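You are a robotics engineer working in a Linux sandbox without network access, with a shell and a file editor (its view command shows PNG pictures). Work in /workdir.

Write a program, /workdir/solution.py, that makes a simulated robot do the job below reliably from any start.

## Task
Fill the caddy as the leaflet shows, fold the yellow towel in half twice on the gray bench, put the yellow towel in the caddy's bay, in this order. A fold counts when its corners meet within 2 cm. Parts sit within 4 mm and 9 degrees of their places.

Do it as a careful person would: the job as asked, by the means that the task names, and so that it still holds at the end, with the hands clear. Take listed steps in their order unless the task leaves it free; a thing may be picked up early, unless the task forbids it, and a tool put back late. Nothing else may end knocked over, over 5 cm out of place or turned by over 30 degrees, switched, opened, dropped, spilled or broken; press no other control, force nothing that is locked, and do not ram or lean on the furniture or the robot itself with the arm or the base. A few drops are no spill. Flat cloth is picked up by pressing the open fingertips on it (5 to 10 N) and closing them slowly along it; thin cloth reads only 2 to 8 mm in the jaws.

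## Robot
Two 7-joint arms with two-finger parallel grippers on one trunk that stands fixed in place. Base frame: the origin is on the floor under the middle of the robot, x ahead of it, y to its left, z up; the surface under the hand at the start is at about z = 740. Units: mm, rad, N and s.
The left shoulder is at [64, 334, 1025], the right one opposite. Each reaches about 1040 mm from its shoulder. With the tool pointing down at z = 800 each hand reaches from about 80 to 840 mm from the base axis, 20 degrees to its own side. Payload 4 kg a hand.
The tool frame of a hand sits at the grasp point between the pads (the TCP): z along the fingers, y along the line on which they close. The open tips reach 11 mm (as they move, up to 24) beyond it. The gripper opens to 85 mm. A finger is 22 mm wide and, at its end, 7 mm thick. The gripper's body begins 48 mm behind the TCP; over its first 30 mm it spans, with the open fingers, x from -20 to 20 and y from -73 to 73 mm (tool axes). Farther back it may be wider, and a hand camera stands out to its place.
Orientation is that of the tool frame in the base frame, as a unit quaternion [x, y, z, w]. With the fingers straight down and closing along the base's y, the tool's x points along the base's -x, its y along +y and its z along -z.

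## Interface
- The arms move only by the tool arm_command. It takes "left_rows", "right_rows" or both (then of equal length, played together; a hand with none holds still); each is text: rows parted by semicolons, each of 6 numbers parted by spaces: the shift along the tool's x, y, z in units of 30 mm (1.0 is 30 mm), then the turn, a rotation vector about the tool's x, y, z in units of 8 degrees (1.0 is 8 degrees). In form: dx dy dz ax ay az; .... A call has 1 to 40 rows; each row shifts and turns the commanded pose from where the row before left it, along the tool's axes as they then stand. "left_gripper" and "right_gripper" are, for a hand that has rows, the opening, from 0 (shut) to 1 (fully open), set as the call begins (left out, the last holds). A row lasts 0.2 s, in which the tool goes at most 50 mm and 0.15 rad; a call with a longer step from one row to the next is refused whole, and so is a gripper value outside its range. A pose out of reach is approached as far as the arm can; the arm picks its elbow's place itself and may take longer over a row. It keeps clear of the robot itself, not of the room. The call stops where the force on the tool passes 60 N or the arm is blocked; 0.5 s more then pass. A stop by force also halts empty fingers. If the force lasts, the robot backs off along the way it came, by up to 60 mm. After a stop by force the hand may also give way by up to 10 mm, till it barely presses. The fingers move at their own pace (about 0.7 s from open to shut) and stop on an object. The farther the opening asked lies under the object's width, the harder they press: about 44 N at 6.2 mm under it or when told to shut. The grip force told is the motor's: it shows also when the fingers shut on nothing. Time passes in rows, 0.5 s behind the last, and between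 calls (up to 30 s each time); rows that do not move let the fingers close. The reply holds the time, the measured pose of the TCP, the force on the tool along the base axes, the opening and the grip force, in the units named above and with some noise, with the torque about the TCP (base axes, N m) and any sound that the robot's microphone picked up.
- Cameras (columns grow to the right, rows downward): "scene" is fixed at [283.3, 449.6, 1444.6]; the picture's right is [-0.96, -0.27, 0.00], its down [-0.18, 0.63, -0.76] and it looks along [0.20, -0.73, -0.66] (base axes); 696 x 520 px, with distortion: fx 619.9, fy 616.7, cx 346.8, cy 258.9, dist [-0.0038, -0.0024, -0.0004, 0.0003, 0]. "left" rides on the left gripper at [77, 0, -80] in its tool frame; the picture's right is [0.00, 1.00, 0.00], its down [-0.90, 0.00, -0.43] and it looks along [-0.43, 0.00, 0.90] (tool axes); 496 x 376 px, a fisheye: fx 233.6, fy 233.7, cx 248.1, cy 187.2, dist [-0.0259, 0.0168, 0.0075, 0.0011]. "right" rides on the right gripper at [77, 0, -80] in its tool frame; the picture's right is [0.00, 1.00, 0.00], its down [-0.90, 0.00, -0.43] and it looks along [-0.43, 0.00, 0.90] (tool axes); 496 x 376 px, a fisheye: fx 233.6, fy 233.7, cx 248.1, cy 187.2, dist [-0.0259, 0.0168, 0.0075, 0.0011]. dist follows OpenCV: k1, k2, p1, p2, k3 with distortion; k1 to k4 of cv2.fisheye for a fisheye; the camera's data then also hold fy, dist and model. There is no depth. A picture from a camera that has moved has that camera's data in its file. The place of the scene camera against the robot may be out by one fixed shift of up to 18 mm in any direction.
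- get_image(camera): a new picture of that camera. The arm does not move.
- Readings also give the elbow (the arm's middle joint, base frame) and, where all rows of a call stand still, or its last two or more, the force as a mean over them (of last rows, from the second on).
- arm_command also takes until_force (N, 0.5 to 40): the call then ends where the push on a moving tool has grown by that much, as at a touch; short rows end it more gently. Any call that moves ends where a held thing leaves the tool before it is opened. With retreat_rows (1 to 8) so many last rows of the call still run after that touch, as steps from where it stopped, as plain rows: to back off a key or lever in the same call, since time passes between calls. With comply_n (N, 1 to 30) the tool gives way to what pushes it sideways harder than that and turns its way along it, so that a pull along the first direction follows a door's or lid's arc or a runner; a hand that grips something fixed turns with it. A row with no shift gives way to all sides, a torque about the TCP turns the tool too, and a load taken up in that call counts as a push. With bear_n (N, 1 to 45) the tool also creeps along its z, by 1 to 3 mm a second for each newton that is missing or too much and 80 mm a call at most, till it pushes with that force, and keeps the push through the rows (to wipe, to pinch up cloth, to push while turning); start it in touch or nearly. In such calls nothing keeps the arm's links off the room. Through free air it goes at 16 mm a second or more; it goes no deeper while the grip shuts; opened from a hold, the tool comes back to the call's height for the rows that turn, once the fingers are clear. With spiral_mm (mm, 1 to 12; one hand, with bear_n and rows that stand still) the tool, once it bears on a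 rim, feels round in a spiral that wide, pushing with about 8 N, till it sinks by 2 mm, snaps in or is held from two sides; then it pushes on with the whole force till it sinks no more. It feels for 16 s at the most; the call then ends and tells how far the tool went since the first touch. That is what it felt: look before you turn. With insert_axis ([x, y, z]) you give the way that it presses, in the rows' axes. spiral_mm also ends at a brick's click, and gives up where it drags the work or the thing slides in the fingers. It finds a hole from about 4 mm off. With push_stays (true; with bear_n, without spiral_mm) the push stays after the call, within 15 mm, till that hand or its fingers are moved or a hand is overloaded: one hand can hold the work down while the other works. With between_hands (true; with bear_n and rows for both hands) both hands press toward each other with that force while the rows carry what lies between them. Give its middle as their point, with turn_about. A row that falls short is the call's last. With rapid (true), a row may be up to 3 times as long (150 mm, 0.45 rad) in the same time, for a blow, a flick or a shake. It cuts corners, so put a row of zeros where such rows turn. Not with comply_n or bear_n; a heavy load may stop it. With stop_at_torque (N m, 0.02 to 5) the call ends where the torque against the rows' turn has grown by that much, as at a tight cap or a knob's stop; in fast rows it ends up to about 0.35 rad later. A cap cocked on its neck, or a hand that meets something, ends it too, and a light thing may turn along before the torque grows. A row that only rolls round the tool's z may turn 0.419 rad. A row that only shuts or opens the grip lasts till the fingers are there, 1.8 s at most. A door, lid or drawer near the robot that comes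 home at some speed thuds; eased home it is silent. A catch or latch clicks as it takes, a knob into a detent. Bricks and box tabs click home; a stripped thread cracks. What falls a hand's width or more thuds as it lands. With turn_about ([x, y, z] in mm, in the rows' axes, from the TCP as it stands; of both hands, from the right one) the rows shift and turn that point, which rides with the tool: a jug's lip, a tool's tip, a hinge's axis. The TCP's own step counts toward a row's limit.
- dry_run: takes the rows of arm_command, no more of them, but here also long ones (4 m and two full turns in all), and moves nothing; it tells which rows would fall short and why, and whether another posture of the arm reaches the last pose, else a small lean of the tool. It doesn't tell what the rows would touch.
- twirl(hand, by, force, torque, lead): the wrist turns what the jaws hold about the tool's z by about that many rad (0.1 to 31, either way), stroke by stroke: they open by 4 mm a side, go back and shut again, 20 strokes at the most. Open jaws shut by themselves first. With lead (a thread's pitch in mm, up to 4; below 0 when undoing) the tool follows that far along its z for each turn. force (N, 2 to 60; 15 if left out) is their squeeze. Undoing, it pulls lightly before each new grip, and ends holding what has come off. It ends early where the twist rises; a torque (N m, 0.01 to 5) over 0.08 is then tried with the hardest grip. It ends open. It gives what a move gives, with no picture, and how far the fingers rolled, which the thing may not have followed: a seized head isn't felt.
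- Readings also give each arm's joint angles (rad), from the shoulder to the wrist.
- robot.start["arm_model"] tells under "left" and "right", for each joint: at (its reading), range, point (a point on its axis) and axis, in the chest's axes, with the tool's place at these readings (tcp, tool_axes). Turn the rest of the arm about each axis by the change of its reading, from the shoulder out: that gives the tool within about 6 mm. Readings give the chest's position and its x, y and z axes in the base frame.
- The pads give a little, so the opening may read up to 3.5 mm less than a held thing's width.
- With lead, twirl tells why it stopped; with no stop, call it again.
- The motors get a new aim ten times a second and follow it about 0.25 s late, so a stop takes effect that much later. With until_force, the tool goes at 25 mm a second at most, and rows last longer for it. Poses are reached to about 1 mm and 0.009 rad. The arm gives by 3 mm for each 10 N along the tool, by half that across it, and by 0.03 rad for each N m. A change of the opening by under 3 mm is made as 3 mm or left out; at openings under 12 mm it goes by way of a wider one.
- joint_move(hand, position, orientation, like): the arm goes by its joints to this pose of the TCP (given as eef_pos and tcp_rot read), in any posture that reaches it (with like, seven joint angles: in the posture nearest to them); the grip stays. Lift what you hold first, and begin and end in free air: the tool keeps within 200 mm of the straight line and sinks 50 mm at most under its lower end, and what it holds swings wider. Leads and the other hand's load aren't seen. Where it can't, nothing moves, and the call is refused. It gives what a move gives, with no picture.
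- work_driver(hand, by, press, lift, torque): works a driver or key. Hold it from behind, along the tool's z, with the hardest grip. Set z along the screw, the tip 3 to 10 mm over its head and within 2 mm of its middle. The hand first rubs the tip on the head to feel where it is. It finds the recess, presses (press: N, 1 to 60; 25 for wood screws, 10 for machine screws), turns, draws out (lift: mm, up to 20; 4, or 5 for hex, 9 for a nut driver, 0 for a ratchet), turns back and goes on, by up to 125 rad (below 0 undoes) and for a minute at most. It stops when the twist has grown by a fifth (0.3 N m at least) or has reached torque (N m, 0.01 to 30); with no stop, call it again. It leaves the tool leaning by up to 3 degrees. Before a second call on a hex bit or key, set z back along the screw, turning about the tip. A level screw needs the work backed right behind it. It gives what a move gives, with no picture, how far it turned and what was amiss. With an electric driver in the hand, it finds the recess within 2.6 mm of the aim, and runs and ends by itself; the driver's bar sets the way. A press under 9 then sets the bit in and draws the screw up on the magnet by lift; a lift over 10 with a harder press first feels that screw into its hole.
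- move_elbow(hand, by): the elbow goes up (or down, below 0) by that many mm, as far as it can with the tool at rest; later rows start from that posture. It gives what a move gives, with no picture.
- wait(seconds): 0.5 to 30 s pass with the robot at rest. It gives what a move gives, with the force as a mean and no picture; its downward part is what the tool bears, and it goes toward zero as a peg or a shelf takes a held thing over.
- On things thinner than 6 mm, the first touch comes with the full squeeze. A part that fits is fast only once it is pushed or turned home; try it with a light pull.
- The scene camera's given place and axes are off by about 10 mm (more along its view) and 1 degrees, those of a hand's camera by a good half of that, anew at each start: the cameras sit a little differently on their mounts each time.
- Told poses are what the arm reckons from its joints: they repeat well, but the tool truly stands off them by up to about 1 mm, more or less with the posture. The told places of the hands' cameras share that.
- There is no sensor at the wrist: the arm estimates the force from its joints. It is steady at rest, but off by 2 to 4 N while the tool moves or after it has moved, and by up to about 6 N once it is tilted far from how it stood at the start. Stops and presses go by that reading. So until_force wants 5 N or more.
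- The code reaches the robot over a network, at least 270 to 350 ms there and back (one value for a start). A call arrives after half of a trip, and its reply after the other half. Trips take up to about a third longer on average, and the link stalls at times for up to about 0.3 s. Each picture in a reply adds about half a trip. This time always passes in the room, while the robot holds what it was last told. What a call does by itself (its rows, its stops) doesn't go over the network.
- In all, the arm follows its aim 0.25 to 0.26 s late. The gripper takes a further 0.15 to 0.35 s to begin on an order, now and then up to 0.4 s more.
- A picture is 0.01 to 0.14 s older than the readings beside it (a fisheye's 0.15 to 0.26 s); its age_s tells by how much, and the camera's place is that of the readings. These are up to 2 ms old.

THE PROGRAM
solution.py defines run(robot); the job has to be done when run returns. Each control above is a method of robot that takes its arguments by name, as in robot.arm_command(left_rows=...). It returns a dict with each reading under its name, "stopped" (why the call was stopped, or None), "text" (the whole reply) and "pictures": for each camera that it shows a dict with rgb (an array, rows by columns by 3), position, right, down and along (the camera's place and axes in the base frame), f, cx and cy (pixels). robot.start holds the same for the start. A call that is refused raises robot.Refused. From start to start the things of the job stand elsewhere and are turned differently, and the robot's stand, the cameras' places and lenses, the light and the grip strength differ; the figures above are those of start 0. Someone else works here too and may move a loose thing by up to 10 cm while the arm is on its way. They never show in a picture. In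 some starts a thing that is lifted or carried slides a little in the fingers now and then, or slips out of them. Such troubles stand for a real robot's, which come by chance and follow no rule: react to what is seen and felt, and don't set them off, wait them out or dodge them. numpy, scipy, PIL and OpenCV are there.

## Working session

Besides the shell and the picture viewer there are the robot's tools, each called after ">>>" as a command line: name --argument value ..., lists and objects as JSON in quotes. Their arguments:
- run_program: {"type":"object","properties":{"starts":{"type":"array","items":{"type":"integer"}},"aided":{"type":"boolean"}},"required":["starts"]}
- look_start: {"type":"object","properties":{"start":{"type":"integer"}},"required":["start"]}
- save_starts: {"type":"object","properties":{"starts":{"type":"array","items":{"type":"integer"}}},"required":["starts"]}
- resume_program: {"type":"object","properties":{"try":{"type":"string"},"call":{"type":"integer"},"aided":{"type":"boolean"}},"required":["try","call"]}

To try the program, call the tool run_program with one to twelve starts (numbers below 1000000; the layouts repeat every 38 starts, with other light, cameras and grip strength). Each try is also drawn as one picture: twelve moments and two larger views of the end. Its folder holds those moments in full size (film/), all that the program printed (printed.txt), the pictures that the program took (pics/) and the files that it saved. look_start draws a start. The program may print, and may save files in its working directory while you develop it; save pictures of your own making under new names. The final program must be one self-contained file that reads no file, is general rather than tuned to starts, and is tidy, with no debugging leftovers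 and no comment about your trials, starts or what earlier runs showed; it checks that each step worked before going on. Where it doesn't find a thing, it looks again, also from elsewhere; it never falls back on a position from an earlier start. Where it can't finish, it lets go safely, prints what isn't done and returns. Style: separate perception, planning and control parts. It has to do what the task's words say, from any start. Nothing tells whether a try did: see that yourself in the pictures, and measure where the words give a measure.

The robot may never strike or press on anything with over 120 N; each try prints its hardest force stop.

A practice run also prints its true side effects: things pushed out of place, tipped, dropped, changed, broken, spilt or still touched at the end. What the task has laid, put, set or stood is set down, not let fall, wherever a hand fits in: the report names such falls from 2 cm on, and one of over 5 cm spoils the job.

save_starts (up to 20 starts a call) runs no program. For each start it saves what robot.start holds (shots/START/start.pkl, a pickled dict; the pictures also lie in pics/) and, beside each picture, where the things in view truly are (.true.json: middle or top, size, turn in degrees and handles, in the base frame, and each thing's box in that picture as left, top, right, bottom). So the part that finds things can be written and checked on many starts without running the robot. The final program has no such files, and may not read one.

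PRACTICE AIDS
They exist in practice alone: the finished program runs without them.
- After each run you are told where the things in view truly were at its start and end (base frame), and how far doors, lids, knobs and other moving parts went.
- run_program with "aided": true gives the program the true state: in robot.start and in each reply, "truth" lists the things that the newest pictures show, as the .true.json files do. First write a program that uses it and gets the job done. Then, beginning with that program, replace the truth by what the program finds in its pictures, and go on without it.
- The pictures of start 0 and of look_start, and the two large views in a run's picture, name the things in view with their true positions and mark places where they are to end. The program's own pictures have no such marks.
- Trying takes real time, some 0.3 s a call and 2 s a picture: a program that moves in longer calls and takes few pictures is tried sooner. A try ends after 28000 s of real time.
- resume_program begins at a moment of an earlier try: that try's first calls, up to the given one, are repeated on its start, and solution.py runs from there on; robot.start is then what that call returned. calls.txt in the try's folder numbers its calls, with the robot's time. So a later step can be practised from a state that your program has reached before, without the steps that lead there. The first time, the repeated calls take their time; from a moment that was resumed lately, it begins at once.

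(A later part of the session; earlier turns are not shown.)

```bash
cd /workdir && cat src/20_view.py src/22_furniture.py src/26_scene.py
```

```text
# ============================================================================
# Perception: pictures
# ============================================================================

# Mean and spread of log(red / green), log(blue / green) and log(brightness), against the bench's.
COLOURS = {
    "bench": ((0.0, 0.0, -0.06), (0.03, 0.035, 0.17)),
    "wood": ((0.18, -0.28, 0.0), (0.05, 0.06, 0.28)),
    "shaded wood": ((0.28, -0.45, -0.7), (0.08, 0.08, 0.3)),
    "green": ((-0.36, -0.19, -0.35), (0.09, 0.07, 0.4)),
    "yellow": ((0.16, -0.68, -0.15), (0.08, 0.17, 0.35)),
    "red": ((0.93, -0.16, -0.55), (0.17, 0.08, 0.32)),
    "orange": ((0.54, -0.33, -0.37), (0.09, 0.07, 0.27)),
    "blue": ((-0.3, 0.42, -0.33), (0.13, 0.1, 0.33)),
    "bamboo": ((0.17, -0.35, -0.15), (0.065, 0.07, 0.35)),
    "brown": ((0.26, -0.17, -0.8), (0.065, 0.09, 0.33)),
    "black": ((0.07, -0.04, -0.95), (0.055, 0.075, 0.36)),
    "white": ((0.02, -0.01, 0.15), (0.04, 0.045, 0.2)),
}
BACKDROP = ("bench", "wood", "green", "yellow")
WOODS = ("wood", "shaded wood")
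DARKS = ("black", "brown", "shaded wood")  # these tint one another
DISTINCT = ("bench", "green", "yellow", "red", "orange", "blue", "brown", "black")


class View:
    """A picture of a hand's fisheye camera, with the camera's place corrected by `mount`."""

    def __init__(self, picture, mount, tool, opening):
        self.rgb = np.asarray(picture["rgb"], np.float32)
        self.focal = vec(picture["f"], picture["fy"])
        self.centre = vec(picture["cx"], picture["cy"])
        self.dist = np.array(picture["dist"], float)
        axes = np.array([picture["right"], picture["down"], picture["along"]], float).T
        self.told = Pose(picture["position"], Rotation.from_matrix(axes).as_matrix())
        self.tool, self.opening = tool, opening
        self._fits, self._tone, self._slopes = {}, None, None
        self.set_mount(mount)

    def set_mount(self, mount):
        self.camera = self.told @ Pose(mount[:3], rot_vector(np.radians(mount[3:])))
        self._margin = 3 if mount.any() else 41
        self._clear = self._ground = None

    def _stretch(self, angle):
        square, k = angle * angle, self.dist
        return 1 + square * (k[0] + square * (k[1] + square * (k[2] + square * k[3])))

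    def project(self, points):
        local = self.camera.local(points)
        off_axis = np.hypot(local[..., 0], local[..., 1]) + 1e-9
        angle = np.minimum(np.arctan2(off_axis, local[..., 2]), 1.5)
        return local[..., :2] * (angle * self._stretch(angle) / off_axis)[..., None] * self.focal + self.centre

    def rays(self, pixels):
        flat = (np.asarray(pixels, float) - self.centre) / self.focal
        radius = angle = np.linalg.norm(flat, axis=-1, keepdims=True) + 1e-9
        for _ in range(6):
            angle = radius / self._stretch(angle)
        return np.concatenate([flat * np.sin(angle) / radius, np.cos(angle)], axis=-1) @ self.camera.R.T

    def on_level(self, pixels, z):
        rays = self.rays(pixels)
        return self.camera.p + rays * (z - self.camera.p[2]) / np.minimum(rays[..., 2:], -0.05)

    def cover(self, shapes, grow=1):
        """Mask of the picture that convex shapes (each a set of points) take up."""
        mask = np.zeros(self.rgb.shape[:2], np.uint8)
        for points in shapes:
            if len(points) == 8 and np.ptp(points, axis=0).max() > 100:
                points = np.linspace(points[:, None], points[None], 7).reshape(-1, 3)
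            fill_hull(mask, self.project(points), 1)
        return cv2.dilate(mask, np.ones((grow, grow), np.uint8)) > 0

    @property
    def clear(self):
        """1 where the picture shows the room, 0 on the hand and outside the lens."""
        if self._clear is None:
            rows, columns = np.indices(self.rgb.shape[:2])
            lens = np.hypot(columns - self.centre[0], rows - self.centre[1]) < 1.04 * self.focal[0]
            hand = self.cover([self.tool.apply(box_corners(*box)) for box in hand_boxes(self.opening)[:9]],
                              self._margin)
            self._clear = (lens & ~hand).astype(np.float32)
        return self._clear

    @property
    def ground(self):
        """For each pixel, where its ray meets the bench's level."""
        if self._ground is None:
            self._ground = self.on_level(np.dstack(np.indices(self.rgb.shape[:2])[::-1]), BENCH_Z)
        return self._ground

    @property
    def tone(self):
        """The picture in the terms of COLOURS."""
        if self._tone is None:
            red, green, blue = cv2.split(cv2.GaussianBlur(self.rgb, (0, 0), 0.7) + 6)
            light = (red + green + blue) / 3
            tone = np.log(cv2.merge([red / green, blue / green, light]))
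            gray = (self.clear > 0) & (light > 80) & (np.maximum(red, green) < 255)
            usual = vec(0.07, -0.13, np.log(170))
            for spread in (0.2, 0.08, 0.05):
                gray &= np.abs(tone[..., :2] - usual[:2]).max(axis=-1) < spread
                if gray.sum() > 200:
                    usual = np.median(tone[gray], axis=0)
            self._tone = tone - usual.astype(np.float32)
        return self._tone

    @property
    def slopes(self):
        """The picture's gradients along its columns and rows."""
        if self._slopes is None:
            self._slopes = np.gradient(cv2.GaussianBlur(self.rgb, (0, 0), 0.9), axis=(1, 0))
        return self._slopes

    def fit(self, colour):
        """Log likelihood of each pixel under one colour."""
        if colour not in self._fits:
            mean, spread = (np.array(values, np.float32) for values in COLOURS[colour])
            miss = (((self.tone - mean) / spread) ** 2).sum(axis=-1)
            self._fits[colour] = -4.5 * np.log1p(miss / 6) - np.log(spread).sum()
        return self._fits[colour]

    def evidence(self, colour, rivals):
        """From -1 to 1 for each pixel: does it show this colour rather than a rival? 0 where unseen."""
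        best = np.max([self.fit(rival) - 1.5 * ({colour, rival} <= set(DARKS)) for rival in rivals if rival != colour],
                      axis=0)
        return np.tanh((self.fit(colour) - np.maximum(best, -1.0)) / 3) * self.clear

    def sample(self, image, points):
        return sample(image, self.project(points))


def sample(image, pixels):
    """Values of an image at pixels (n, m, 2); 0 outside of it."""
    return cv2.remap(image, np.asarray(pixels, np.float32), None, cv2.INTER_LINEAR)


def fill_hull(image, pixels, value):
    hull = cv2.convexHull(np.asarray(pixels, np.float32))
    cv2.fillConvexPoly(image, np.round(hull * 16).astype(np.int32), value, shift=4)


def disc(radius):
    size = 2 * int(radius) + 1
    return cv2.getStructuringElement(cv2.MORPH_ELLIPSE, (size, size))


class Grid:
    """A level raster in some frame; rows run along its x, columns along its y."""

    def __init__(self, x0, x1, y0, y1, step, frame=None):
        self.step, self.origin = step, vec(x0, y0)
        self.frame = frame or Pose(np.zeros(3))
        self.x, self.y = np.meshgrid(np.arange(x0, x1, step), np.arange(y0, y1, step), indexing="ij")

    def points(self, z):
        return self.frame.apply(np.dstack([self.x, self.y, np.full(self.x.shape, z - self.frame.p[2])]))

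    def place(self, row, column, z=BENCH_Z):
        return at_height(self.frame.apply(np.r_[self.origin + self.step * vec(row, column), 0]), z)

    def inside(self, x0, x1, y0, y1):
        return (self.x >= x0) & (self.x <= x1) & (self.y >= y0) & (self.y <= y1)

    def evidence(self, views, colour, z, rivals=BACKDROP):
        """Mean evidence for a colour at height z over the views that see each cell."""
        points, total, weight = self.points(z), 0.0, 1e-3
        for view in views:
            pixels = view.project(points)
            steep = np.clip(unit(view.camera.p - points)[..., 2], 0, 1) ** 3
            total = total + steep * sample(view.evidence(colour, rivals), pixels)
            weight = weight + steep * sample(view.clear, pixels)
        return (total / weight).astype(np.float32)


# ============================================================================
# Perception: bench, caddy, drying board and leaflet
# ============================================================================

def room_grid():
    return Grid(100, 1200, -1120, 400, 4.0)


def match_shape(grid, layers, templates, radius, turn=4):
    """Best place and turn of a flat shape in some evidence layers, and its mean evidence there.

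    `templates` draws the shape's weights for each layer on a grid in the shape's own frame.
    """
    span = grid.step * np.ceil(radius / grid.step)
    best = (-np.inf, None)
    shapes = [np.float32(t) for t in templates(Grid(-span, span + 1, -span, span + 1, grid.step))]
    size, total = len(shapes[0]), sum(np.abs(shape).sum() for shape in shapes)
    for yaw in np.arange(-180, 180, turn):
        spin = cv2.getRotationMatrix2D((size // 2, size // 2), float(yaw), 1)
        score = sum(cv2.filter2D(layer, -1, cv2.warpAffine(shape, spin, (size, size)),
                                 borderType=cv2.BORDER_CONSTANT) for layer, shape in zip(layers, shapes))
        row, column = np.unravel_index(score.argmax(), score.shape)
        if score[row, column] / total > best[0]:
            best = (score[row, column] / total, Pose(grid.place(row, column), rot_z(yaw)))
    return best[1], best[0]


def find_caddy(views):
    """The caddy's frame to about a centimetre, or None."""
    def templates(g):
        x, y = CADDY_HALF
        insert = g.inside(WALL - x, INSERT_END, WALL - y, y - WALL)
        ring = g.inside(-x - 20, x + 20, -y - 20, y + 20) & ~g.inside(-x, x, -y, y)
        return 1.0 * g.inside(INSERT_END, x, -y, y) - ring, 1.0 * insert - 0.5 * ring

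    grid = room_grid()
    layers = [grid.evidence(views, colour, INSERT_Z - 3) for colour in ("green", "wood")]
    frame, score = match_shape(grid, layers, templates, 220)
    return frame if score > 0.2 else None


def insert_edges(parts):
    """Points on the insert's border and on the rims of these parts' holes, with normals toward the wood."""
    x, y = CADDY_HALF[0] - WALL, CADDY_HALF[1] - WALL
    points, normals = [], []

    def rectangle(cx, cy, half_x, half_y, sense):
        for axis, side in itertools.product((0, 1), (1, -1)):
            half, normal = vec(half_x, half_y), np.eye(2)[axis] * side
            along = np.eye(2)[1 - axis]
            for s in np.linspace(-1, 1, int(np.clip(half @ along / 3, 3, 14))) * max(half @ along - 4, 1.2):
                points.append(vec(cx, cy) + normal * half + along * s)
                normals.append(normal * sense)

    rectangle((INSERT_END - x) / 2, 0, (INSERT_END + x) / 2, y, -1)
    for part in parts:
        if part.turns:
            rectangle(*part.hole, 1)
            continue
        for angle in range(0, 360, 18):
            normals.append(heading(angle)[:2])
            points.append(vec(*part.hole[:2]) + normals[-1] * part.hole[2])
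    level = np.full(len(points), INSERT_Z - BENCH_Z)
    return np.c_[points, level], np.c_[normals, 0 * level]


def peak_offsets(strength, offsets, choice):
    """Where each row of `strength` peaks near its chosen index, to a fraction of a step."""
    index, rows = np.clip(choice, 1, len(offsets) - 2), np.arange(len(strength))
    before, at, after = (strength[rows, index + k] for k in (-1, 0, 1))
    shift = np.clip((before - after) / np.minimum(2 * (before - 2 * at + after), -1e-6), -1, 1)
    return offsets[index] + shift * (offsets[1] - offsets[0]), at, index == choice


def trace_insert(view, caddy, edges, reach, hidden=None):
    """Pixels where the wood ends across each edge point, which were found, and how many were in sight."""
    points, normals = edges
    offsets = np.arange(-reach, reach + 0.01, 0.25)
    pixels = view.project(caddy.apply(points[:, None] + normals[:, None] * offsets[None, :, None]))
    clear = view.clear if hidden is None else view.clear * ~hidden
    eye = caddy.local(view.camera.p) - points
    on_border = (np.abs(points[:, :2]) > np.subtract(CADDY_HALF, WALL + 0.5)).any(axis=1)
    seen = (sample(clear, pixels).min(axis=1) > 0.99) & ~(on_border & ((eye * normals).sum(axis=1) < 0))
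    red = cv2.GaussianBlur(sample(view.rgb[..., 0], pixels), (0, 1), 2.0)
    slope = np.gradient(red, axis=1)
    found, strength, inner = peak_offsets(slope, offsets, (slope * red ** 1.5).argmax(axis=1))
    good = seen & inner & (strength > 1.2)
    return view.project(caddy.apply(points + normals * found[:, None]))[good], good, int(seen.sum())


def insert_misses(view, caddy, edges, trace):
    pixels, good, _ = trace
    seen_at = caddy.local(view.on_level(pixels, INSERT_Z))
    return ((seen_at - edges[0][good]) * edges[1][good]).sum(axis=1)


def slid(frame, change):
    return frame @ Pose([change[0], change[1], 0], rot_z(change[2]))


def align_insert(view, caddy, parts, reach=30):
    """The caddy's frame as this one view has it, by matching the pattern of these parts' holes."""
    x0, x1, y = WALL - CADDY_HALF[0], INSERT_END, CADDY_HALF[1] - WALL
    plan = Grid(x0 - 5, x1 + 6, -y - 5, y + 6, 1.0)
    wood = plan.inside(x0, x1, -y, y)
    for part in parts:
        dx, dy = np.abs(plan.x - part.hole[0]) / part.hole[2], np.abs(plan.y - part.hole[1]) / part.hole[3]
        wood &= (np.maximum(dx, dy) if part.turns else np.hypot(dx, dy)) > 1
    best = (-1.0, caddy)
    for turn, scale in itertools.product(np.arange(-6, 6.1, 1.5), (0.95, 1.0, 1.05)):
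        frame = slid(caddy, (0, 0, turn))
        grid = Grid(x0 - 5 - reach, x1 + 6 + reach, -y - 5 - reach, y + 6 + reach, 1.0, frame)
        level = view.camera.p[2] - scale * (view.camera.p[2] - INSERT_Z)
        score = cv2.matchTemplate(view.sample(view.rgb[..., 0], grid.points(level)), np.float32(wood),
                                  cv2.TM_CCOEFF_NORMED)
        row, column = np.unravel_index(score.argmax(), score.shape)
        if score[row, column] > best[0]:
            found = slid(frame, (row - reach, column - reach, 0))
            best = (score[row, column], found.shifted((level - INSERT_Z) * UP))
    return best[1]


def calibrate(near, far, caddy, parts, mount):
    """Fit the camera's mount and the caddy's frame to views of the insert; None if they disagree.

    The `far` views, which may show little of it, join in once the `near` ones have given a first fit.
    """
    edges, views = insert_edges(parts), near
    traces = [trace_insert(view, align_insert(view, caddy, parts), edges, 3.5) for view in views]

    def misses(x):
        for view in near + far:
            view.set_mount(x[:6])
        frame = slid(caddy, x[6:])
        return np.concatenate([insert_misses(view, frame, edges, trace) for view, trace in zip(views, traces)]
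                              + [x[:6] * vec(0.03, 0.03, 0.02, 0.3, 0.3, 0.3)])

    x = np.r_[mount, 0, 0, 0]
    for reach in (4.0, 2.5, 1.75, 1.75):
        x = least_squares(misses, x, loss="soft_l1", f_scale=0.3).x
        misses(x)
        views = near + far
        traces = [trace_insert(view, slid(caddy, x[6:]), edges, reach) for view in views]
    frame = slid(caddy, x[6:])
    agreement = [np.sum(np.abs(insert_misses(view, frame, edges, trace)) < 0.9) / (trace[2] + 10)
                 for view, trace in zip(near, traces)]
    return (x[:6], frame) if len(near) > 2 and min(agreement) > 0.4 else None


def track_caddy(view, caddy, parts, hidden, reaches=(4.0, 2.5, 1.75)):
    """The caddy's frame refined in a calibrated view; None if the view shows that it isn't there."""
    edges, change = insert_edges(parts), np.zeros(3)
    for reach in reaches:
        trace = trace_insert(view, slid(caddy, change), edges, reach, hidden)
        change = least_squares(lambda x: np.r_[insert_misses(view, slid(caddy, x), edges, trace), x * vec(0.3, 0.3, 1)],
                               change, loss="soft_l1", f_scale=0.3).x
    agreeing = np.sum(np.abs(insert_misses(view, slid(caddy, change), edges, trace)) < 0.8)
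    if trace[2] < 25:
        return caddy
    return slid(caddy, change) if agreeing > 0.45 * trace[2] else None


def find_board(views, caddy):
    """The drying board's frame, or None."""
    def templates(g):
        x, y = BOARD_HALF
        board = g.inside(-x, x, -y, y)
        ribs = [g.inside(part.stand[0] - 14, part.stand[0] + 14, -40, 40) for part in KIT[:2]]
        return 1.0 * (board & ~g.inside(*RACK)) - (g.inside(-x - 16, x + 16, -y - 16, y + 16) & ~board), *ribs

    grid = room_grid()
    beside = np.abs(caddy.local(grid.points(BENCH_Z))[..., :2]) > CADDY_HALF
    layers = [np.where(beside.any(axis=-1), grid.evidence(views, "wood", BOARD_Z), np.float32(-1))]
    layers += [np.maximum(grid.evidence(views, colour, RACK_Z + 15), 0) for colour in ("red", "blue")]
    frame, score = match_shape(grid, layers, templates, 210)
    if score < 0.3:
        return None
    weights = np.float32(templates(Grid(-190, 191, -104, 105, 2.0))[0])
    wood = [(view, view.evidence("wood", BACKDROP)) for view in views]

    def misfit(x):
        points = Grid(-190, 191, -104, 105, 2.0, slid(frame, x)).points(BOARD_Z)
        return -sum((view.sample(image, points) * weights).sum() for view, image in wood)

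    return slid(frame, descend(misfit, vec(3, 3, 1.5)))


def descend(cost, steps, evaluations=120):
    """A small change that minimises a cost, searched from zero with these first steps."""
    simplex = np.vstack([np.zeros(len(steps)), np.diag(steps)])
    return minimize(cost, simplex[0], method="Nelder-Mead",
                    options={"initial_simplex": simplex, "maxfev": evaluations, "xatol": 0.1, "fatol": np.inf}).x


def find_bench(views):
    """The bench top as (x0, x1, y0, y1), from its front and right edges."""
    grid, top = room_grid(), 0.0
    for view in views:
        tone, pixels = view.tone, view.project(grid.points(BENCH_Z))
        lit = np.where((tone[..., 2] > -0.4) & (tone[..., 1] - tone[..., 0] < 0.9), 1, -1)
        top = top + sample(np.float32(lit) * view.clear, pixels)
    top = np.sign(top)

    def rise(profile):
        window = np.r_[np.ones(12), -np.ones(12)]
        return int(np.convolve(profile, window, "same")[12:len(profile) // 2].argmax()) + 12

    corner = grid.place(rise(top[:, 90:230].mean(axis=1)) + 1.5, rise(top[80:170].mean(axis=0)) + 1.5)
    return corner[0], corner[0] + BENCH_SIZE[0], corner[1], corner[1] + BENCH_SIZE[1]


def leaflet_face(up, left):
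    """Points on the printed face in the leaflet's frame, from mm up the slope and left of its middle."""
    slope = unit(vec(2 * LEAFLET_HALF[0], 0, LEAFLET_HEIGHT))
    return vec(0, 0, LEAFLET_HEIGHT / 2) + np.multiply.outer(up, slope) + np.multiply.outer(left, vec(0, 1, 0))


def find_leaflet(views, caddy):
    """The leaflet's frame, from the two dark green pictures in its bottom row, or None."""
    pictures = leaflet_face(vec(-102, -100), vec(18, -125))
    grid = room_grid()
    level = BENCH_Z + pictures[0, 2]
    green = grid.evidence(views, "green", level) > 0.3
    green &= (np.abs(caddy.local(grid.points(BENCH_Z))[..., :2]) > np.add(CADDY_HALF, 25)).any(axis=-1)
    count, _, stats, centres = cv2.connectedComponentsWithStats(np.uint8(green))
    spots = [(grid.place(*centres[i][::-1]), stats[i, 4]) for i in range(1, count) if stats[i, 4] > 15]
    pairs = [(min(size_a, size_b) - 8 * abs(distance(a, b) - distance(*pictures)), a, b)
             for (a, size_a), (b, size_b) in itertools.permutations(spots, 2) if abs(wrap(bearing(a - b) - 90)) < 45]
    if not pairs:
        return None
    score, left, right = max(pairs, key=lambda pair: pair[0])
    turn = rot_z(bearing(left - right) - 90)
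    return Pose((left + right) / 2 - turn @ at_height(pictures.mean(axis=0), 0), turn) if score > -100 else None


# ============================================================================
# Perception: what is known about the things on the bench
# ============================================================================

LIKELY = 0.4  # least likeness at which a part counts as seen


def least_likeness(part):
    """Bamboo hardly stands out from the wood that it is expected on."""
    return LIKELY - 0.1 * (part.mark == "bamboo")


class Scene:
    """The places of the furniture, the parts and the towel, kept up to date from views."""

    def __init__(self, bench, caddy, board, leaflet):
        self.bench, self.caddy, self.board, self.leaflet = bench, caddy, board, leaflet
        self.parts = {}
        self.towel = np.zeros((0, 3))

    def hole(self, part):
        return self.caddy @ Pose([*part.hole[:2], FLOOR_Z - BENCH_Z])

    def stand(self, part):
        return self.board @ Pose([*part.stand, BOARD_Z - BENCH_Z])

    def on_bench(self, points, margin=0.0):
        x0, x1, y0, y1 = self.bench
        x, y = points[..., 0], points[..., 1]
        return (x > x0 + margin) & (x < x1 - margin) & (y > y0 + margin) & (y < y1 - margin)

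    def levels(self, point):
        """Heights of the flat tops on which a thing at this point may rest."""
        in_caddy, on_board = self.caddy.local(point)[:2], self.board.local(point)[:2]
        if (np.abs(in_caddy) < CADDY_HALF).all():
            return [INSERT_Z] if in_caddy[0] < INSERT_END else [FLOOR_Z]
        return [BENCH_Z, BOARD_Z] if (np.abs(on_board) < np.add(BOARD_HALF, 5)).all() else [BENCH_Z]

    def is_seated(self, part):
        if part not in self.parts:
            return False
        pose, hole = self.parts[part].pose, self.hole(part)
        if part.is_reversible and tilt_of(pose) > 90:
            pose = reversed_pose(part, pose)
        turn = abs(wrap(pose.yaw - hole.yaw, 360 / part.turns)) if part.turns else 0.0
        return distance(pose.p, hole.p) < 4.5 and max(tilt_of(pose), turn) < 9

    def furniture(self):
        """Convex shapes of everything but the parts, the towel and the bench."""
        x, y = CADDY_HALF
        caddy = [(-x, x, -y, y, FLOOR_Z), (-x, INSERT_END, -y, y, INSERT_Z), (-x, WALL - x, -y, y, RIM_Z),
                 (x - WALL, x, -y, y, RIM_Z), (-x, x, -y, WALL - y, RIM_Z), (-x, x, y - WALL, y, RIM_Z)]
        x, y = BOARD_HALF
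        board = [(-x, x, -y, y, BOARD_Z), (*RACK, RACK_Z), (*BRUSH_BLOCK, RACK_Z)]
        return [frame.apply(box_corners(*box[:4], 0, box[4] - BENCH_Z))
                for frame, boxes in ((self.caddy, caddy), (self.board, board)) for box in boxes] + self.leaflet_steps()

    def leaflet_steps(self):
        x, y = np.add(LEAFLET_HALF, 3)
        return [self.leaflet.apply(box_corners(x * (2 * s - 1), x, -y, y, 0, (s + 0.02) * LEAFLET_HEIGHT))
                for s in np.arange(0, 1, 0.025)]

    def part_shapes(self, without=None):
        return [shape for part, found in self.parts.items() if part is not without for shape in part.shapes(found.pose)]

    def lookalikes(self, view, colour):
        """Mask of where a view has other things in this colour: the leaflet, wood, holes and the floor."""
        x, y = np.add(LEAFLET_HALF, 5)
        shapes = [self.leaflet.apply(np.vstack([box_corners(-x, x, -y, y, 0, 0)[::2],
                                                box_corners(x, x, -y, y, 0, LEAFLET_HEIGHT + 5)[:4]]))]
        if colour == "bamboo":
            furniture = self.furniture()
            shapes += [furniture[1], *furniture[6:9]]
        if colour in ("black", "brown"):
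            shapes += [self.caddy.apply(box_corners(x - a, x + a, y - b, y + b, 20, 21))
                       for x, y, a, b in (part.hole for part in KIT)]
            return view.cover(shapes) | ~self.on_bench(view.ground, 4)
        return view.cover(shapes, 5)

    def sights(self, part, views, near=None):
        """The views' sights of a part. Other parts hide it; with `near`, only those in front of that point."""
        sights = []
        for view in views:
            shapes = self.part_shapes(without=part)
            if near is not None:
                depth = distance(near, view.camera.p) + 10
                shapes = [shape for shape in shapes if distance(shape.mean(axis=0), view.camera.p) < depth]
            sights.append(Sight(view, part, view.cover(shapes, 3), partial(self.lookalikes, view)))
        return sights

    def confirm(self, part, views, allowance=0.0):
        """Renew a part's place if the views show it about where it was."""
        old = self.parts[part]
        sights = self.sights(part, views, old.pose.apply(part.middle))
        ways = ON_A_LEVEL if old.level else 0.4 * ANY_WAY
        options = [track(sights, old.pose, 0.3 * ways, old.floor, FINE), track(sights, old.pose, ways, old.floor)]
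        scores = [likeness(sights, pose, old.floor) - 0.02 * min(distance(pose.p, old.pose.p), 4) for pose in options]
        if max(scores) < least_likeness(part) - allowance:
            return False
        pose = options[int(np.argmax(scores))]
        if part.is_blade and old.floor == RACK_Z:
            pose = self.place_in_rack(part, pose)
        self.parts[part] = replace(old, pose=pose, likeness=max(scores))
        return True

    def place_in_rack(self, part, seen):
        """The coloured ribs tell where the rack is, and the rack tells where the bamboo rib is."""
        if part.mark == "bamboo":
            return self.stand(part) if distance(seen.p, self.stand(part).p) < 6 else seen
        self.board = self.board.shifted(seen.p - self.stand(part).p)
        return seen

    def finding_in_hole(self, part, views):
        """How a part that is in its hole stands or leans there; a blade may ride on an end of its slot."""
        hole, findings = self.hole(part), []
        sights = self.sights(part, views, hole.apply(part.middle))
        ways = np.vstack([0.05 * ON_A_LEVEL, turning_ways(part, hole, hole.p + 7 * UP, 0.05 * np.eye(3)[:2])])
        starts = [hole] + [hole @ Pose([0, -7 * side, 7.5], rot_x(-11 * side)) for side in (1, -1) if part.is_blade]
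        for start in starts:
            pose = track(sights, start, ways, INSERT_Z, (5, 4, 3) + FINE)
            findings.append(Finding(pose, likeness(sights, pose, INSERT_Z), False, INSERT_Z, True))
        return max(findings, key=lambda finding: finding.likeness - 0.003 * tilt_of(finding.pose))

    def confirm_in_hole(self, part, views):
        self.parts[part] = self.finding_in_hole(part, views)
        return self.parts[part].likeness > least_likeness(part) - 0.05 and self.is_seated(part)

    def confirm_caddy(self, view, held=(), guess=None):
        """Renew the caddy's place from a view, past the shapes of a held thing; False if it isn't there."""
        seated = [part for part in KIT if self.is_seated(part)]
        empty = [part for part in KIT if part not in seated]
        hidden = view.cover(self.part_shapes() + list(held), 7)
        if guess is not None:
            caddy = track_caddy(view, guess, empty, view.cover(held, 7), (9.0, 6.0, 4.0, 2.5, 1.75))
        else:
            caddy = track_caddy(view, self.caddy, empty, hidden) if view.camera.p[2] > INSERT_Z + 70 else self.caddy
        if caddy is None:
            return False
        for part in seated:
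            self.parts[part].pose = caddy @ self.caddy.inverse() @ self.parts[part].pose
        self.caddy = caddy
        return True

    def held_pose(self, part, view, expected):
        """The pose of a held part in the tool frame: as expected, unless the view shows that it has slid.

        A blade is seen edge on, which tells too little.
        """
        if part.is_blade:
            return expected
        tool = view.tool
        pose, sights = tool @ expected, self.sights(part, [view], tool.p)
        pads = tool.apply(vec(0, 0, 12))
        turns = np.array([0.12 * tool.R[:, 1]] + [0.12 * pose.R[:, 2]] * (part.turns == 4))
        ways = np.vstack([np.c_[4 * tool.R.T[[0, 2]], np.zeros((2, 3))], turning_ways(part, pose, pads, turns)])
        best, score = pose, likeness(sights, pose) + 0.15
        for turn in (np.zeros(3), *(2.5 * turns), *(-2.5 * turns)):
            seen = track(sights, pose.turned(rot_vector(turn), pads), ways)
            drift = np.abs(view.project(seen.apply(part.vertices)) - view.project(pose.apply(part.vertices))).max()
            if drift > 2.5 and likeness(sights, seen) > max(score, LIKELY):
                best, score = seen, likeness(sights, seen)
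        return tool.inverse() @ best

    def seek(self, part, views, around=None, radius=0.0):
        """Search the views for a part, anywhere or round a point, and note its place if it is there."""
        self.parts.pop(part, None)
        x0, _, y0, _ = self.bench
        grid = Grid(x0 - 10, x0 + 640, y0, y0 + 1100, 3.0)
        allowed = np.abs(self.leaflet.local(grid.points(BENCH_Z))[..., :2]) > LEAFLET_HALF
        allowed = allowed.any(axis=-1)
        if around is not None:
            allowed &= np.hypot(grid.x - around[0], grid.y - around[1]) < radius
        findings = search(self.sights(part, views), grid, allowed, self.levels)
        if around is not None and distance(around[:2], self.hole(part).p[:2]) < radius:
            findings.append(self.finding_in_hole(part, views))
        findings = [found for found in findings if found.likeness > LIKELY]
        if findings:
            self.parts[part] = max(findings, key=Finding.merit)
        return part in self.parts

    def check_stands(self, views):
        """Note which parts stand in the drying board."""
        for part in KIT:
            if part.stand and part not in self.parts:
                self.parts[part] = Finding(self.stand(part), 0.0, True, RACK_Z)
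                if not self.confirm(part, views, 0.05):
                    del self.parts[part]
```

```bash
cd /workdir && cat src/30_kin.py src/32_room.py src/40_arm.py
```

```text
# ============================================================================
# Planning: the arm's reach
# ============================================================================

class Reach:
    """Closed-form kinematics of one arm (shoulder, elbow and wrist as points)."""

    def __init__(self, model, chest):
        points = np.array(model["point"], float) + chest
        self.limit = np.array(model["range"], float)[:, 1]
        self.shoulder = at_height(points[0], points[1][2])
        self.upper = distance(points[3], points[1])
        self.fore = distance(points[5], points[3])
        self.hand = distance(np.add(model["tcp"], chest), points[5])
        mirror = np.sign(model["axis"][0][2])
        self.sign = vec(mirror, 1, -mirror, 1, -mirror, 1, -mirror)

    def joints(self, p, R, swivel=0.0):
        """Joint angles for tool poses (n, 3) and (n, 3, 3), and the wrist's span."""
        to_wrist = p - self.hand * R[:, :, 2] - self.shoulder
        span = np.linalg.norm(to_wrist, axis=1)
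        along = to_wrist / span[:, None]
        d = np.clip(span, self.upper - self.fore + 1, self.upper + self.fore - 0.1)
        rise = np.arccos((self.upper ** 2 + d ** 2 - self.fore ** 2) / (2 * self.upper * d))[:, None]
        above = unit(UP - along * along[:, 2:])
        out = np.cos(swivel) * above + np.sin(swivel) * np.cross(along, above)
        upper = np.cos(rise) * along + np.sin(rise) * out
        fore = unit(along * d[:, None] - self.upper * upper)
        hinge = unit(np.cross(upper, fore))
        wrist = np.stack([np.cross(hinge, fore), hinge, fore], axis=1) @ R
        ahead = np.where(np.sum(upper[:, :2] * along[:, :2], axis=1) < 0, -1.0, 1.0)
        base = np.arctan2(ahead * upper[:, 1], ahead * upper[:, 0])
        side = np.stack([-np.sin(base), np.cos(base), 0 * base], axis=1)
        twist = np.arctan2(np.sum(np.cross(side, hinge) * upper, axis=1), np.sum(side * hinge, axis=1))
        q = np.stack([base, ahead * np.arccos(upper[:, 2]), twist,
                      np.arccos(np.clip(np.sum(upper * fore, axis=1), -1, 1)),
                      np.arctan2(wrist[:, 1, 2], wrist[:, 0, 2]), np.arccos(np.clip(wrist[:, 2, 2], -1, 1)),
                      np.arctan2(-wrist[:, 2, 1], wrist[:, 2, 0])], axis=1)
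        return q * self.sign, span

    def slack(self, q, span):
        """How far postures are from the arm's limits, in rad (100 mm of span count as 1)."""
        room = self.limit - np.abs(q)
        room[:, [4, 6]] -= 0.25
        return np.minimum(room.min(axis=1), (self.upper + self.fore - 6 - span) / 100)

    def flipped(self, q):
        """The same tool poses with the wrist bent the other way."""
        other = q * vec(1, 1, 1, 1, 1, -1, 1)
        other[:, [4, 6]] = wrap(other[:, [4, 6]] + np.pi, 2 * np.pi)
        return other

    def posture(self, poses):
        """The least twisted posture for each pose, and its slack."""
        q, span = self.joints(*stacked(poses))
        q = np.where(np.abs(q[:, 4:5]) > 1.9, self.flipped(q), q)
        return q, self.slack(q, span)

    def ease(self, poses):
        return float(self.posture(poses)[1].min())

    def follow(self, poses, now):
        """Least slack along a dense path that begins at joint angles `now`, and its last posture."""
        q, span = self.joints(*stacked(poses))
        last = np.array(now, float)
        for i, options in enumerate(np.stack([q, self.flipped(q)], axis=1)):
            options[:, [4, 6]] = last[[4, 6]] + wrap(options[:, [4, 6]] - last[[4, 6]], 2 * np.pi)
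            last = q[i] = options[np.argmin(np.abs(options - last)[:, 4:].sum(axis=1))]
        slack = self.slack(q, span)
        return float(slack[min(len(slack) - 1, 3):].min()), last

    def way(self, start, goals, now, step=48.0):
        """A dense path through poses that rolls the wrist the way it has room for, and its least slack."""
        path, least = [], np.inf
        for goal in goals:
            legs = [between(start, goal, rows_needed(start, goal, step, way), way) for way in (False, True)]
            outcomes = [self.follow(leg, now) for leg in legs]
            way = int(outcomes[0][0] < 0.05 and outcomes[1][0] > outcomes[0][0] + 0.1)
            path += legs[way] + [goal]
            start, now, least = goal, outcomes[way][1], min(least, outcomes[way][0])
        return path, least


def stacked(poses):
    return np.array([pose.p for pose in poses]), np.array([pose.R for pose in poses])


def between(start, end, count, long_way=False):
    """Poses after `start` up to `end`: a straight line, a swing of the fingers and a roll about them."""
    swing, roll = swing_and_roll(start, end, long_way)
    return [Pose(start.p + (end.p - start.p) * s, rot_vector(swing * s) @ start.R @ rot_z(roll * s))
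            for s in np.arange(1, count + 1) / count]


def swing_and_roll(start, end, long_way=False):
    swing = swing_between(start.R[:, 2], end.R[:, 2])
    roll = bearing(((rot_vector(swing) @ start.R).T @ end.R)[:, 0])
    return swing, roll - np.copysign(360.0, roll) if long_way else roll


def rows_needed(start, end, step, long_way=False, turn=0.14):
    swing, roll = swing_and_roll(start, end, long_way)
    angle = np.hypot(np.linalg.norm(swing), np.radians(roll))
    return max(1, int(np.ceil(max(distance(start.p, end.p) / step, angle / turn))))


# ============================================================================
# Planning: room for the hand
# ============================================================================

def box_surface(box, spacing):
    axes = [np.linspace(low, high, int(np.ceil((high - low) / spacing)) + 1) for low, high in np.reshape(box, (3, 2))]
    points = np.stack(np.meshgrid(*axes, indexing="ij"), axis=-1)
    shell = np.ones(points.shape[:3], bool)
    shell[1:-1, 1:-1, 1:-1] = False
    return points[shell]


@lru_cache(maxsize=None)
def hand_points(opening):
    """Points on the fingers and on the rest of the hand, in the tool frame."""
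    boxes = hand_boxes(opening)
    return (np.vstack([box_surface(box, 6) for box in boxes[:4]]),
            np.vstack([box_surface(box, 12) for box in boxes[4:]]))


class Relief:
    """The heights of all things on the bench, widened by several margins. What stays above it is free."""

    MARGINS = (1.0, 4.0, 8.0, 14.0)

    def __init__(self, scene, without=None, towel=True, extra=()):
        self.grid = Grid(0, 1300, -1200, 800, 2.0)
        top = np.full(self.grid.x.shape, BENCH_Z, np.float32)
        shapes = [*scene.furniture(), *scene.part_shapes(without), *extra]
        for shape in sorted(shapes, key=lambda shape: shape[:, 2].max()):
            fill_hull(top, ((shape[:, :2] - self.grid.origin) / 2)[:, ::-1], float(shape[:, 2].max()))
        if towel:
            cloth = np.zeros_like(top)
            cloth[self.cells(scene.towel)] = scene.towel[:, 2]
            top = np.maximum(top, cv2.dilate(cloth, np.ones((3, 3))))
        walls = (self.grid.x > scene.bench[1] - 15) | (self.grid.y < scene.bench[2] + 15)
        self.tops = [np.where(walls, WALL_TOP, cv2.dilate(top, disc(margin / 2))) for margin in self.MARGINS]

    def cells(self, points):
        index = np.clip(np.round((points[..., :2] - self.grid.origin) / 2), 0, np.subtract(self.grid.x.shape, 1))
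        return tuple(np.moveaxis(index.astype(int), -1, 0))

    def rise(self, poses, points):
        """For each margin and pose: how far points that ride on the pose must go up to be free."""
        p, R = stacked(poses)
        placed = points @ R.transpose(0, 2, 1) + p[:, None]
        cells = self.cells(placed)
        return np.array([(top[cells] - placed[..., 2]).max(axis=1) for top in self.tops])

    def free_spots(self, scene, count=7):
        """Points of flat, bare tops with room round them, the handiest first."""
        inner = scene.on_bench(self.grid.points(BENCH_Z), 15)
        room = sum(2 * cv2.distanceTransform(np.uint8(inner & (self.tops[0] == level)), cv2.DIST_L2, 3)
                   for level in (BENCH_Z, BOARD_Z, FLOOR_Z))
        away = np.hypot(self.grid.x - HANDY_PLACE[0], self.grid.y - HANDY_PLACE[1])
        score = np.where(room > 45, np.minimum(room, 85) - 0.2 * away, -np.inf)
        for _ in range(count):
            cell = np.unravel_index(score.argmax(), score.shape)
            yield self.grid.place(*cell, self.tops[0][cell])
            score[np.hypot(self.grid.x - self.grid.x[cell], self.grid.y - self.grid.y[cell]) < 100] = -np.inf


def leg_over(reach, relief, start, goal, now, points):
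    """Poses up, across and down to a goal that keep points of the tool frame over everything."""
    height = min(start.p[2], goal.p[2])
    for _ in range(3):
        stops = [pose.at_height(max(pose.p[2], height)) for pose in (start, goal)]
        across = [stops[0]] + reach.way(stops[0], stops[1:], now, 20.0)[0]
        lifts = relief.rise(across, points)[-1] + 12
        if lifts.max() < 1:
            return [stop for stop, end in zip(stops, (start, goal)) if stop.p[2] > end.p[2] + 1] + [goal]
        height = max(pose.p[2] + lift for pose, lift in zip(across, lifts) if lift > 0)
    return None


def route(reach, relief, start, goal, now, opening, load=None, least_slack=-0.03):
    """A dense path to a goal that keeps the hand and its load over everything, or None if the arm has none."""
    points = np.vstack([*hand_points(round(opening)), *([] if load is None else [load])])
    middle = between(start, goal, 2)[0]
    inward = unit(at_height(reach.shoulder - middle.p, 0))
    neutral = hand_down(bearing(middle.R[:, 1]) + 90)
    best = (least_slack, None)
    for via in (None, Pose(middle.p, neutral), Pose(middle.p + 110 * inward, neutral), middle.shifted(-90 * inward)):
        ends = [start, goal] if via is None else [start, via.at_height(max(via.p[2], 900)), goal]
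        legs = [leg_over(reach, relief, a, b, now, points) for a, b in zip(ends, ends[1:])]
        if all(legs):
            path, slack = reach.way(start, sum(legs, []), now)
            if slack > 0.03:
                return path
            best = max(best, (slack, path), key=lambda entry: entry[0])
    return best[1]


def overhead_poses(reach, pose):
    """Poses in reach, high enough to swing the hand freely, over a pose or drawn in from it."""
    inward = unit(at_height(reach.shoulder - pose.p, 0))
    for pull in (0, 70, 140, 210, -80):
        high = pose.shifted(pull * inward).at_height(max(pose.p[2], SAFE_Z))
        if reach.ease([high]) > 0.1:
            yield high


# ============================================================================
# Control: the arms
# ============================================================================

class Trouble(Exception):
    """A step did not work out; the text says which and how."""


class Arm:
    """One arm, its gripper and its camera."""

    def __init__(self, rig, side):
        self.rig, self.side = rig, side
        start = rig.robot.start
        self.reach = Reach(start["arm_model"][side], np.array(start["chest position"], float))
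        self.mount = np.zeros(6)
        self.aim = self.pose  # the pose that the motors were last sent to

    def _read(self, name):
        return self.rig.reading[f"{self.side}_{name}"]

    @property
    def pose(self):
        return Pose(self._read("eef_pos"), Rotation.from_quat(self._read("tcp_rot")).as_matrix())

    @property
    def joints(self):
        return np.array(self._read("joint angles"), float)

    @property
    def force(self):
        return np.array(self._read("wrist_force"), float)

    @property
    def width(self):
        return float(self._read("width"))

    def holds(self):
        return self.width > 1.0 and self._read("finger_force") > 5

    def look(self):
        picture = self.rig.robot.get_image(camera=self.side)["pictures"][self.side]
        return View(picture, self.mount, self.pose, self.width)

    def move(self, *goals, **options):
        """Go through the poses in straight lines; tells why the motion stopped, or None."""
        return self.rig.move({self: goals}, **options)

    def shift(self, shift, **options):
        return self.move(self.aim.shifted(shift), **options)

    def hold_still(self, rows=1, opening=None, **options):
        return self.rig.play({self: [self.aim] * rows}, opening, 0, **options)

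    def set_opening(self, opening):
        self.hold_still(1, opening)

    def go(self, goal, relief, opening=None, load=None):
        """Go to a pose over everything in the relief, with the points of a load in the tool frame."""
        self.raise_elbow()
        for by_joints in (False, True):
            if by_joints:
                self.move(next(overhead_poses(self.reach, self.pose), self.pose), opening=opening)
                self.regroup(next(overhead_poses(self.reach, goal), goal), goal)
            path = route(self.reach, relief, self.aim, goal, self.joints, max(self.width, opening or 0), load,
                         -1.0 if by_joints else -0.03)
            if path:
                self.run(path, opening)
            if self.is_at(goal):
                return
        raise Trouble(f"the {self.side} arm cannot get to a pose")

    def raise_elbow(self):
        shoulder_angle = self.reach.posture([self.pose])[0][0, 1]
        sag = self.reach.shoulder[2] + self.reach.upper * np.cos(shoulder_angle) - self._read("elbow")[2]
        if sag > 30:
            self.rig.note(self.rig.robot.move_elbow(hand=self.side, by=float(sag)))

    def run(self, path, opening=None):
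        stopped = self.rig.play({self: path}, opening)
        if stopped:
            raise Trouble(f"the {self.side} arm was stopped on its way: {stopped}")

    def look_at(self, point, camera, relief, facing=None):
        """A view of a point from about a place, or None if the arm can't get one."""
        pose = vantage(self.reach, relief, point, camera, self.joints, facing)
        if pose is None:
            return None
        self.go(pose, relief)
        return self.look()

    def is_at(self, goal, slack=9.0):
        turn = Rotation.from_matrix(self.pose.R.T @ goal.R).magnitude()
        return distance(self.pose.p, goal.p) < slack and turn < 0.06

    def regroup(self, goal, onward=None):
        """Go to a pose by the joints, ending in a posture that is untwisted there or at an onward pose."""
        onward = onward or goal
        like = self.reach.follow(between(onward, goal, 12), self.reach.posture([onward])[0][0])[1]
        try:
            self.rig.note(self.rig.robot.joint_move(
                hand=self.side, position=goal.p.tolist(), like=like.tolist(),
                orientation=Rotation.from_matrix(goal.R).as_quat().tolist()))
        except self.rig.robot.Refused as refusal:
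            raise Trouble(f"the {self.side} arm cannot reach a pose: {refusal}")


def row_text(start, end):
    step = start.inverse() @ end
    return " ".join(f"{x:.5f}" for x in (*step.p / 30, *Rotation.from_matrix(step.R).as_rotvec(degrees=True) / 8))


class Rig:
    """The link to the robot: turns paths into rows and keeps the newest reading."""

    def __init__(self, robot):
        self.robot, self.reading = robot, robot.start
        self.left, self.right = Arm(self, "left"), Arm(self, "right")

    def other(self, arm):
        return self.left if arm is self.right else self.right

    def note(self, reading):
        """Take in a reading. An aim that its arm has not reached is given up; a near one is nudged toward it."""
        self.reading = reading
        for arm in (self.left, self.right):
            near = arm.is_at(arm.aim, 3.0)
            arm.aim = between(arm.aim, arm.pose, 4)[0] if near else arm.pose

    def play(self, paths, opening=None, settle=1, **options):
        """Run dense paths of equal length, one pose a row; tells why the motion stopped, or None."""
        paths = {arm: path + path[-1:] * settle for arm, path in paths.items()}
        for first in range(0, len(next(iter(paths.values()))), 40):
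            for arm, path in paths.items():
                poses = [path[first - 1] if first else arm.aim] + path[first:first + 40]
                options[f"{arm.side}_rows"] = ";".join(row_text(a, b) for a, b in zip(poses, poses[1:]))
                arm.aim = poses[-1]
                if opening is not None:
                    options[f"{arm.side}_gripper"] = float(np.clip(opening / FULL_OPENING, 0, 1))
            self.note(self.robot.arm_command(**options))
            if self.reading["stopped"]:
                return self.reading["stopped"]
        return None

    def move(self, goals, step=45.0, opening=None, settle=1, **options):
        """Take one or both hands through their poses, in step with each other."""
        paths, poses = {arm: [] for arm in goals}, {arm: arm.aim for arm in goals}
        for stage in zip(*goals.values()):
            count = max(rows_needed(poses[arm], goal, step) for arm, goal in zip(goals, stage))
            for arm, goal in zip(goals, stage):
                paths[arm] += between(poses[arm], goal, count)
                poses[arm] = goal
        return self.play(paths, opening, settle, **options)
```

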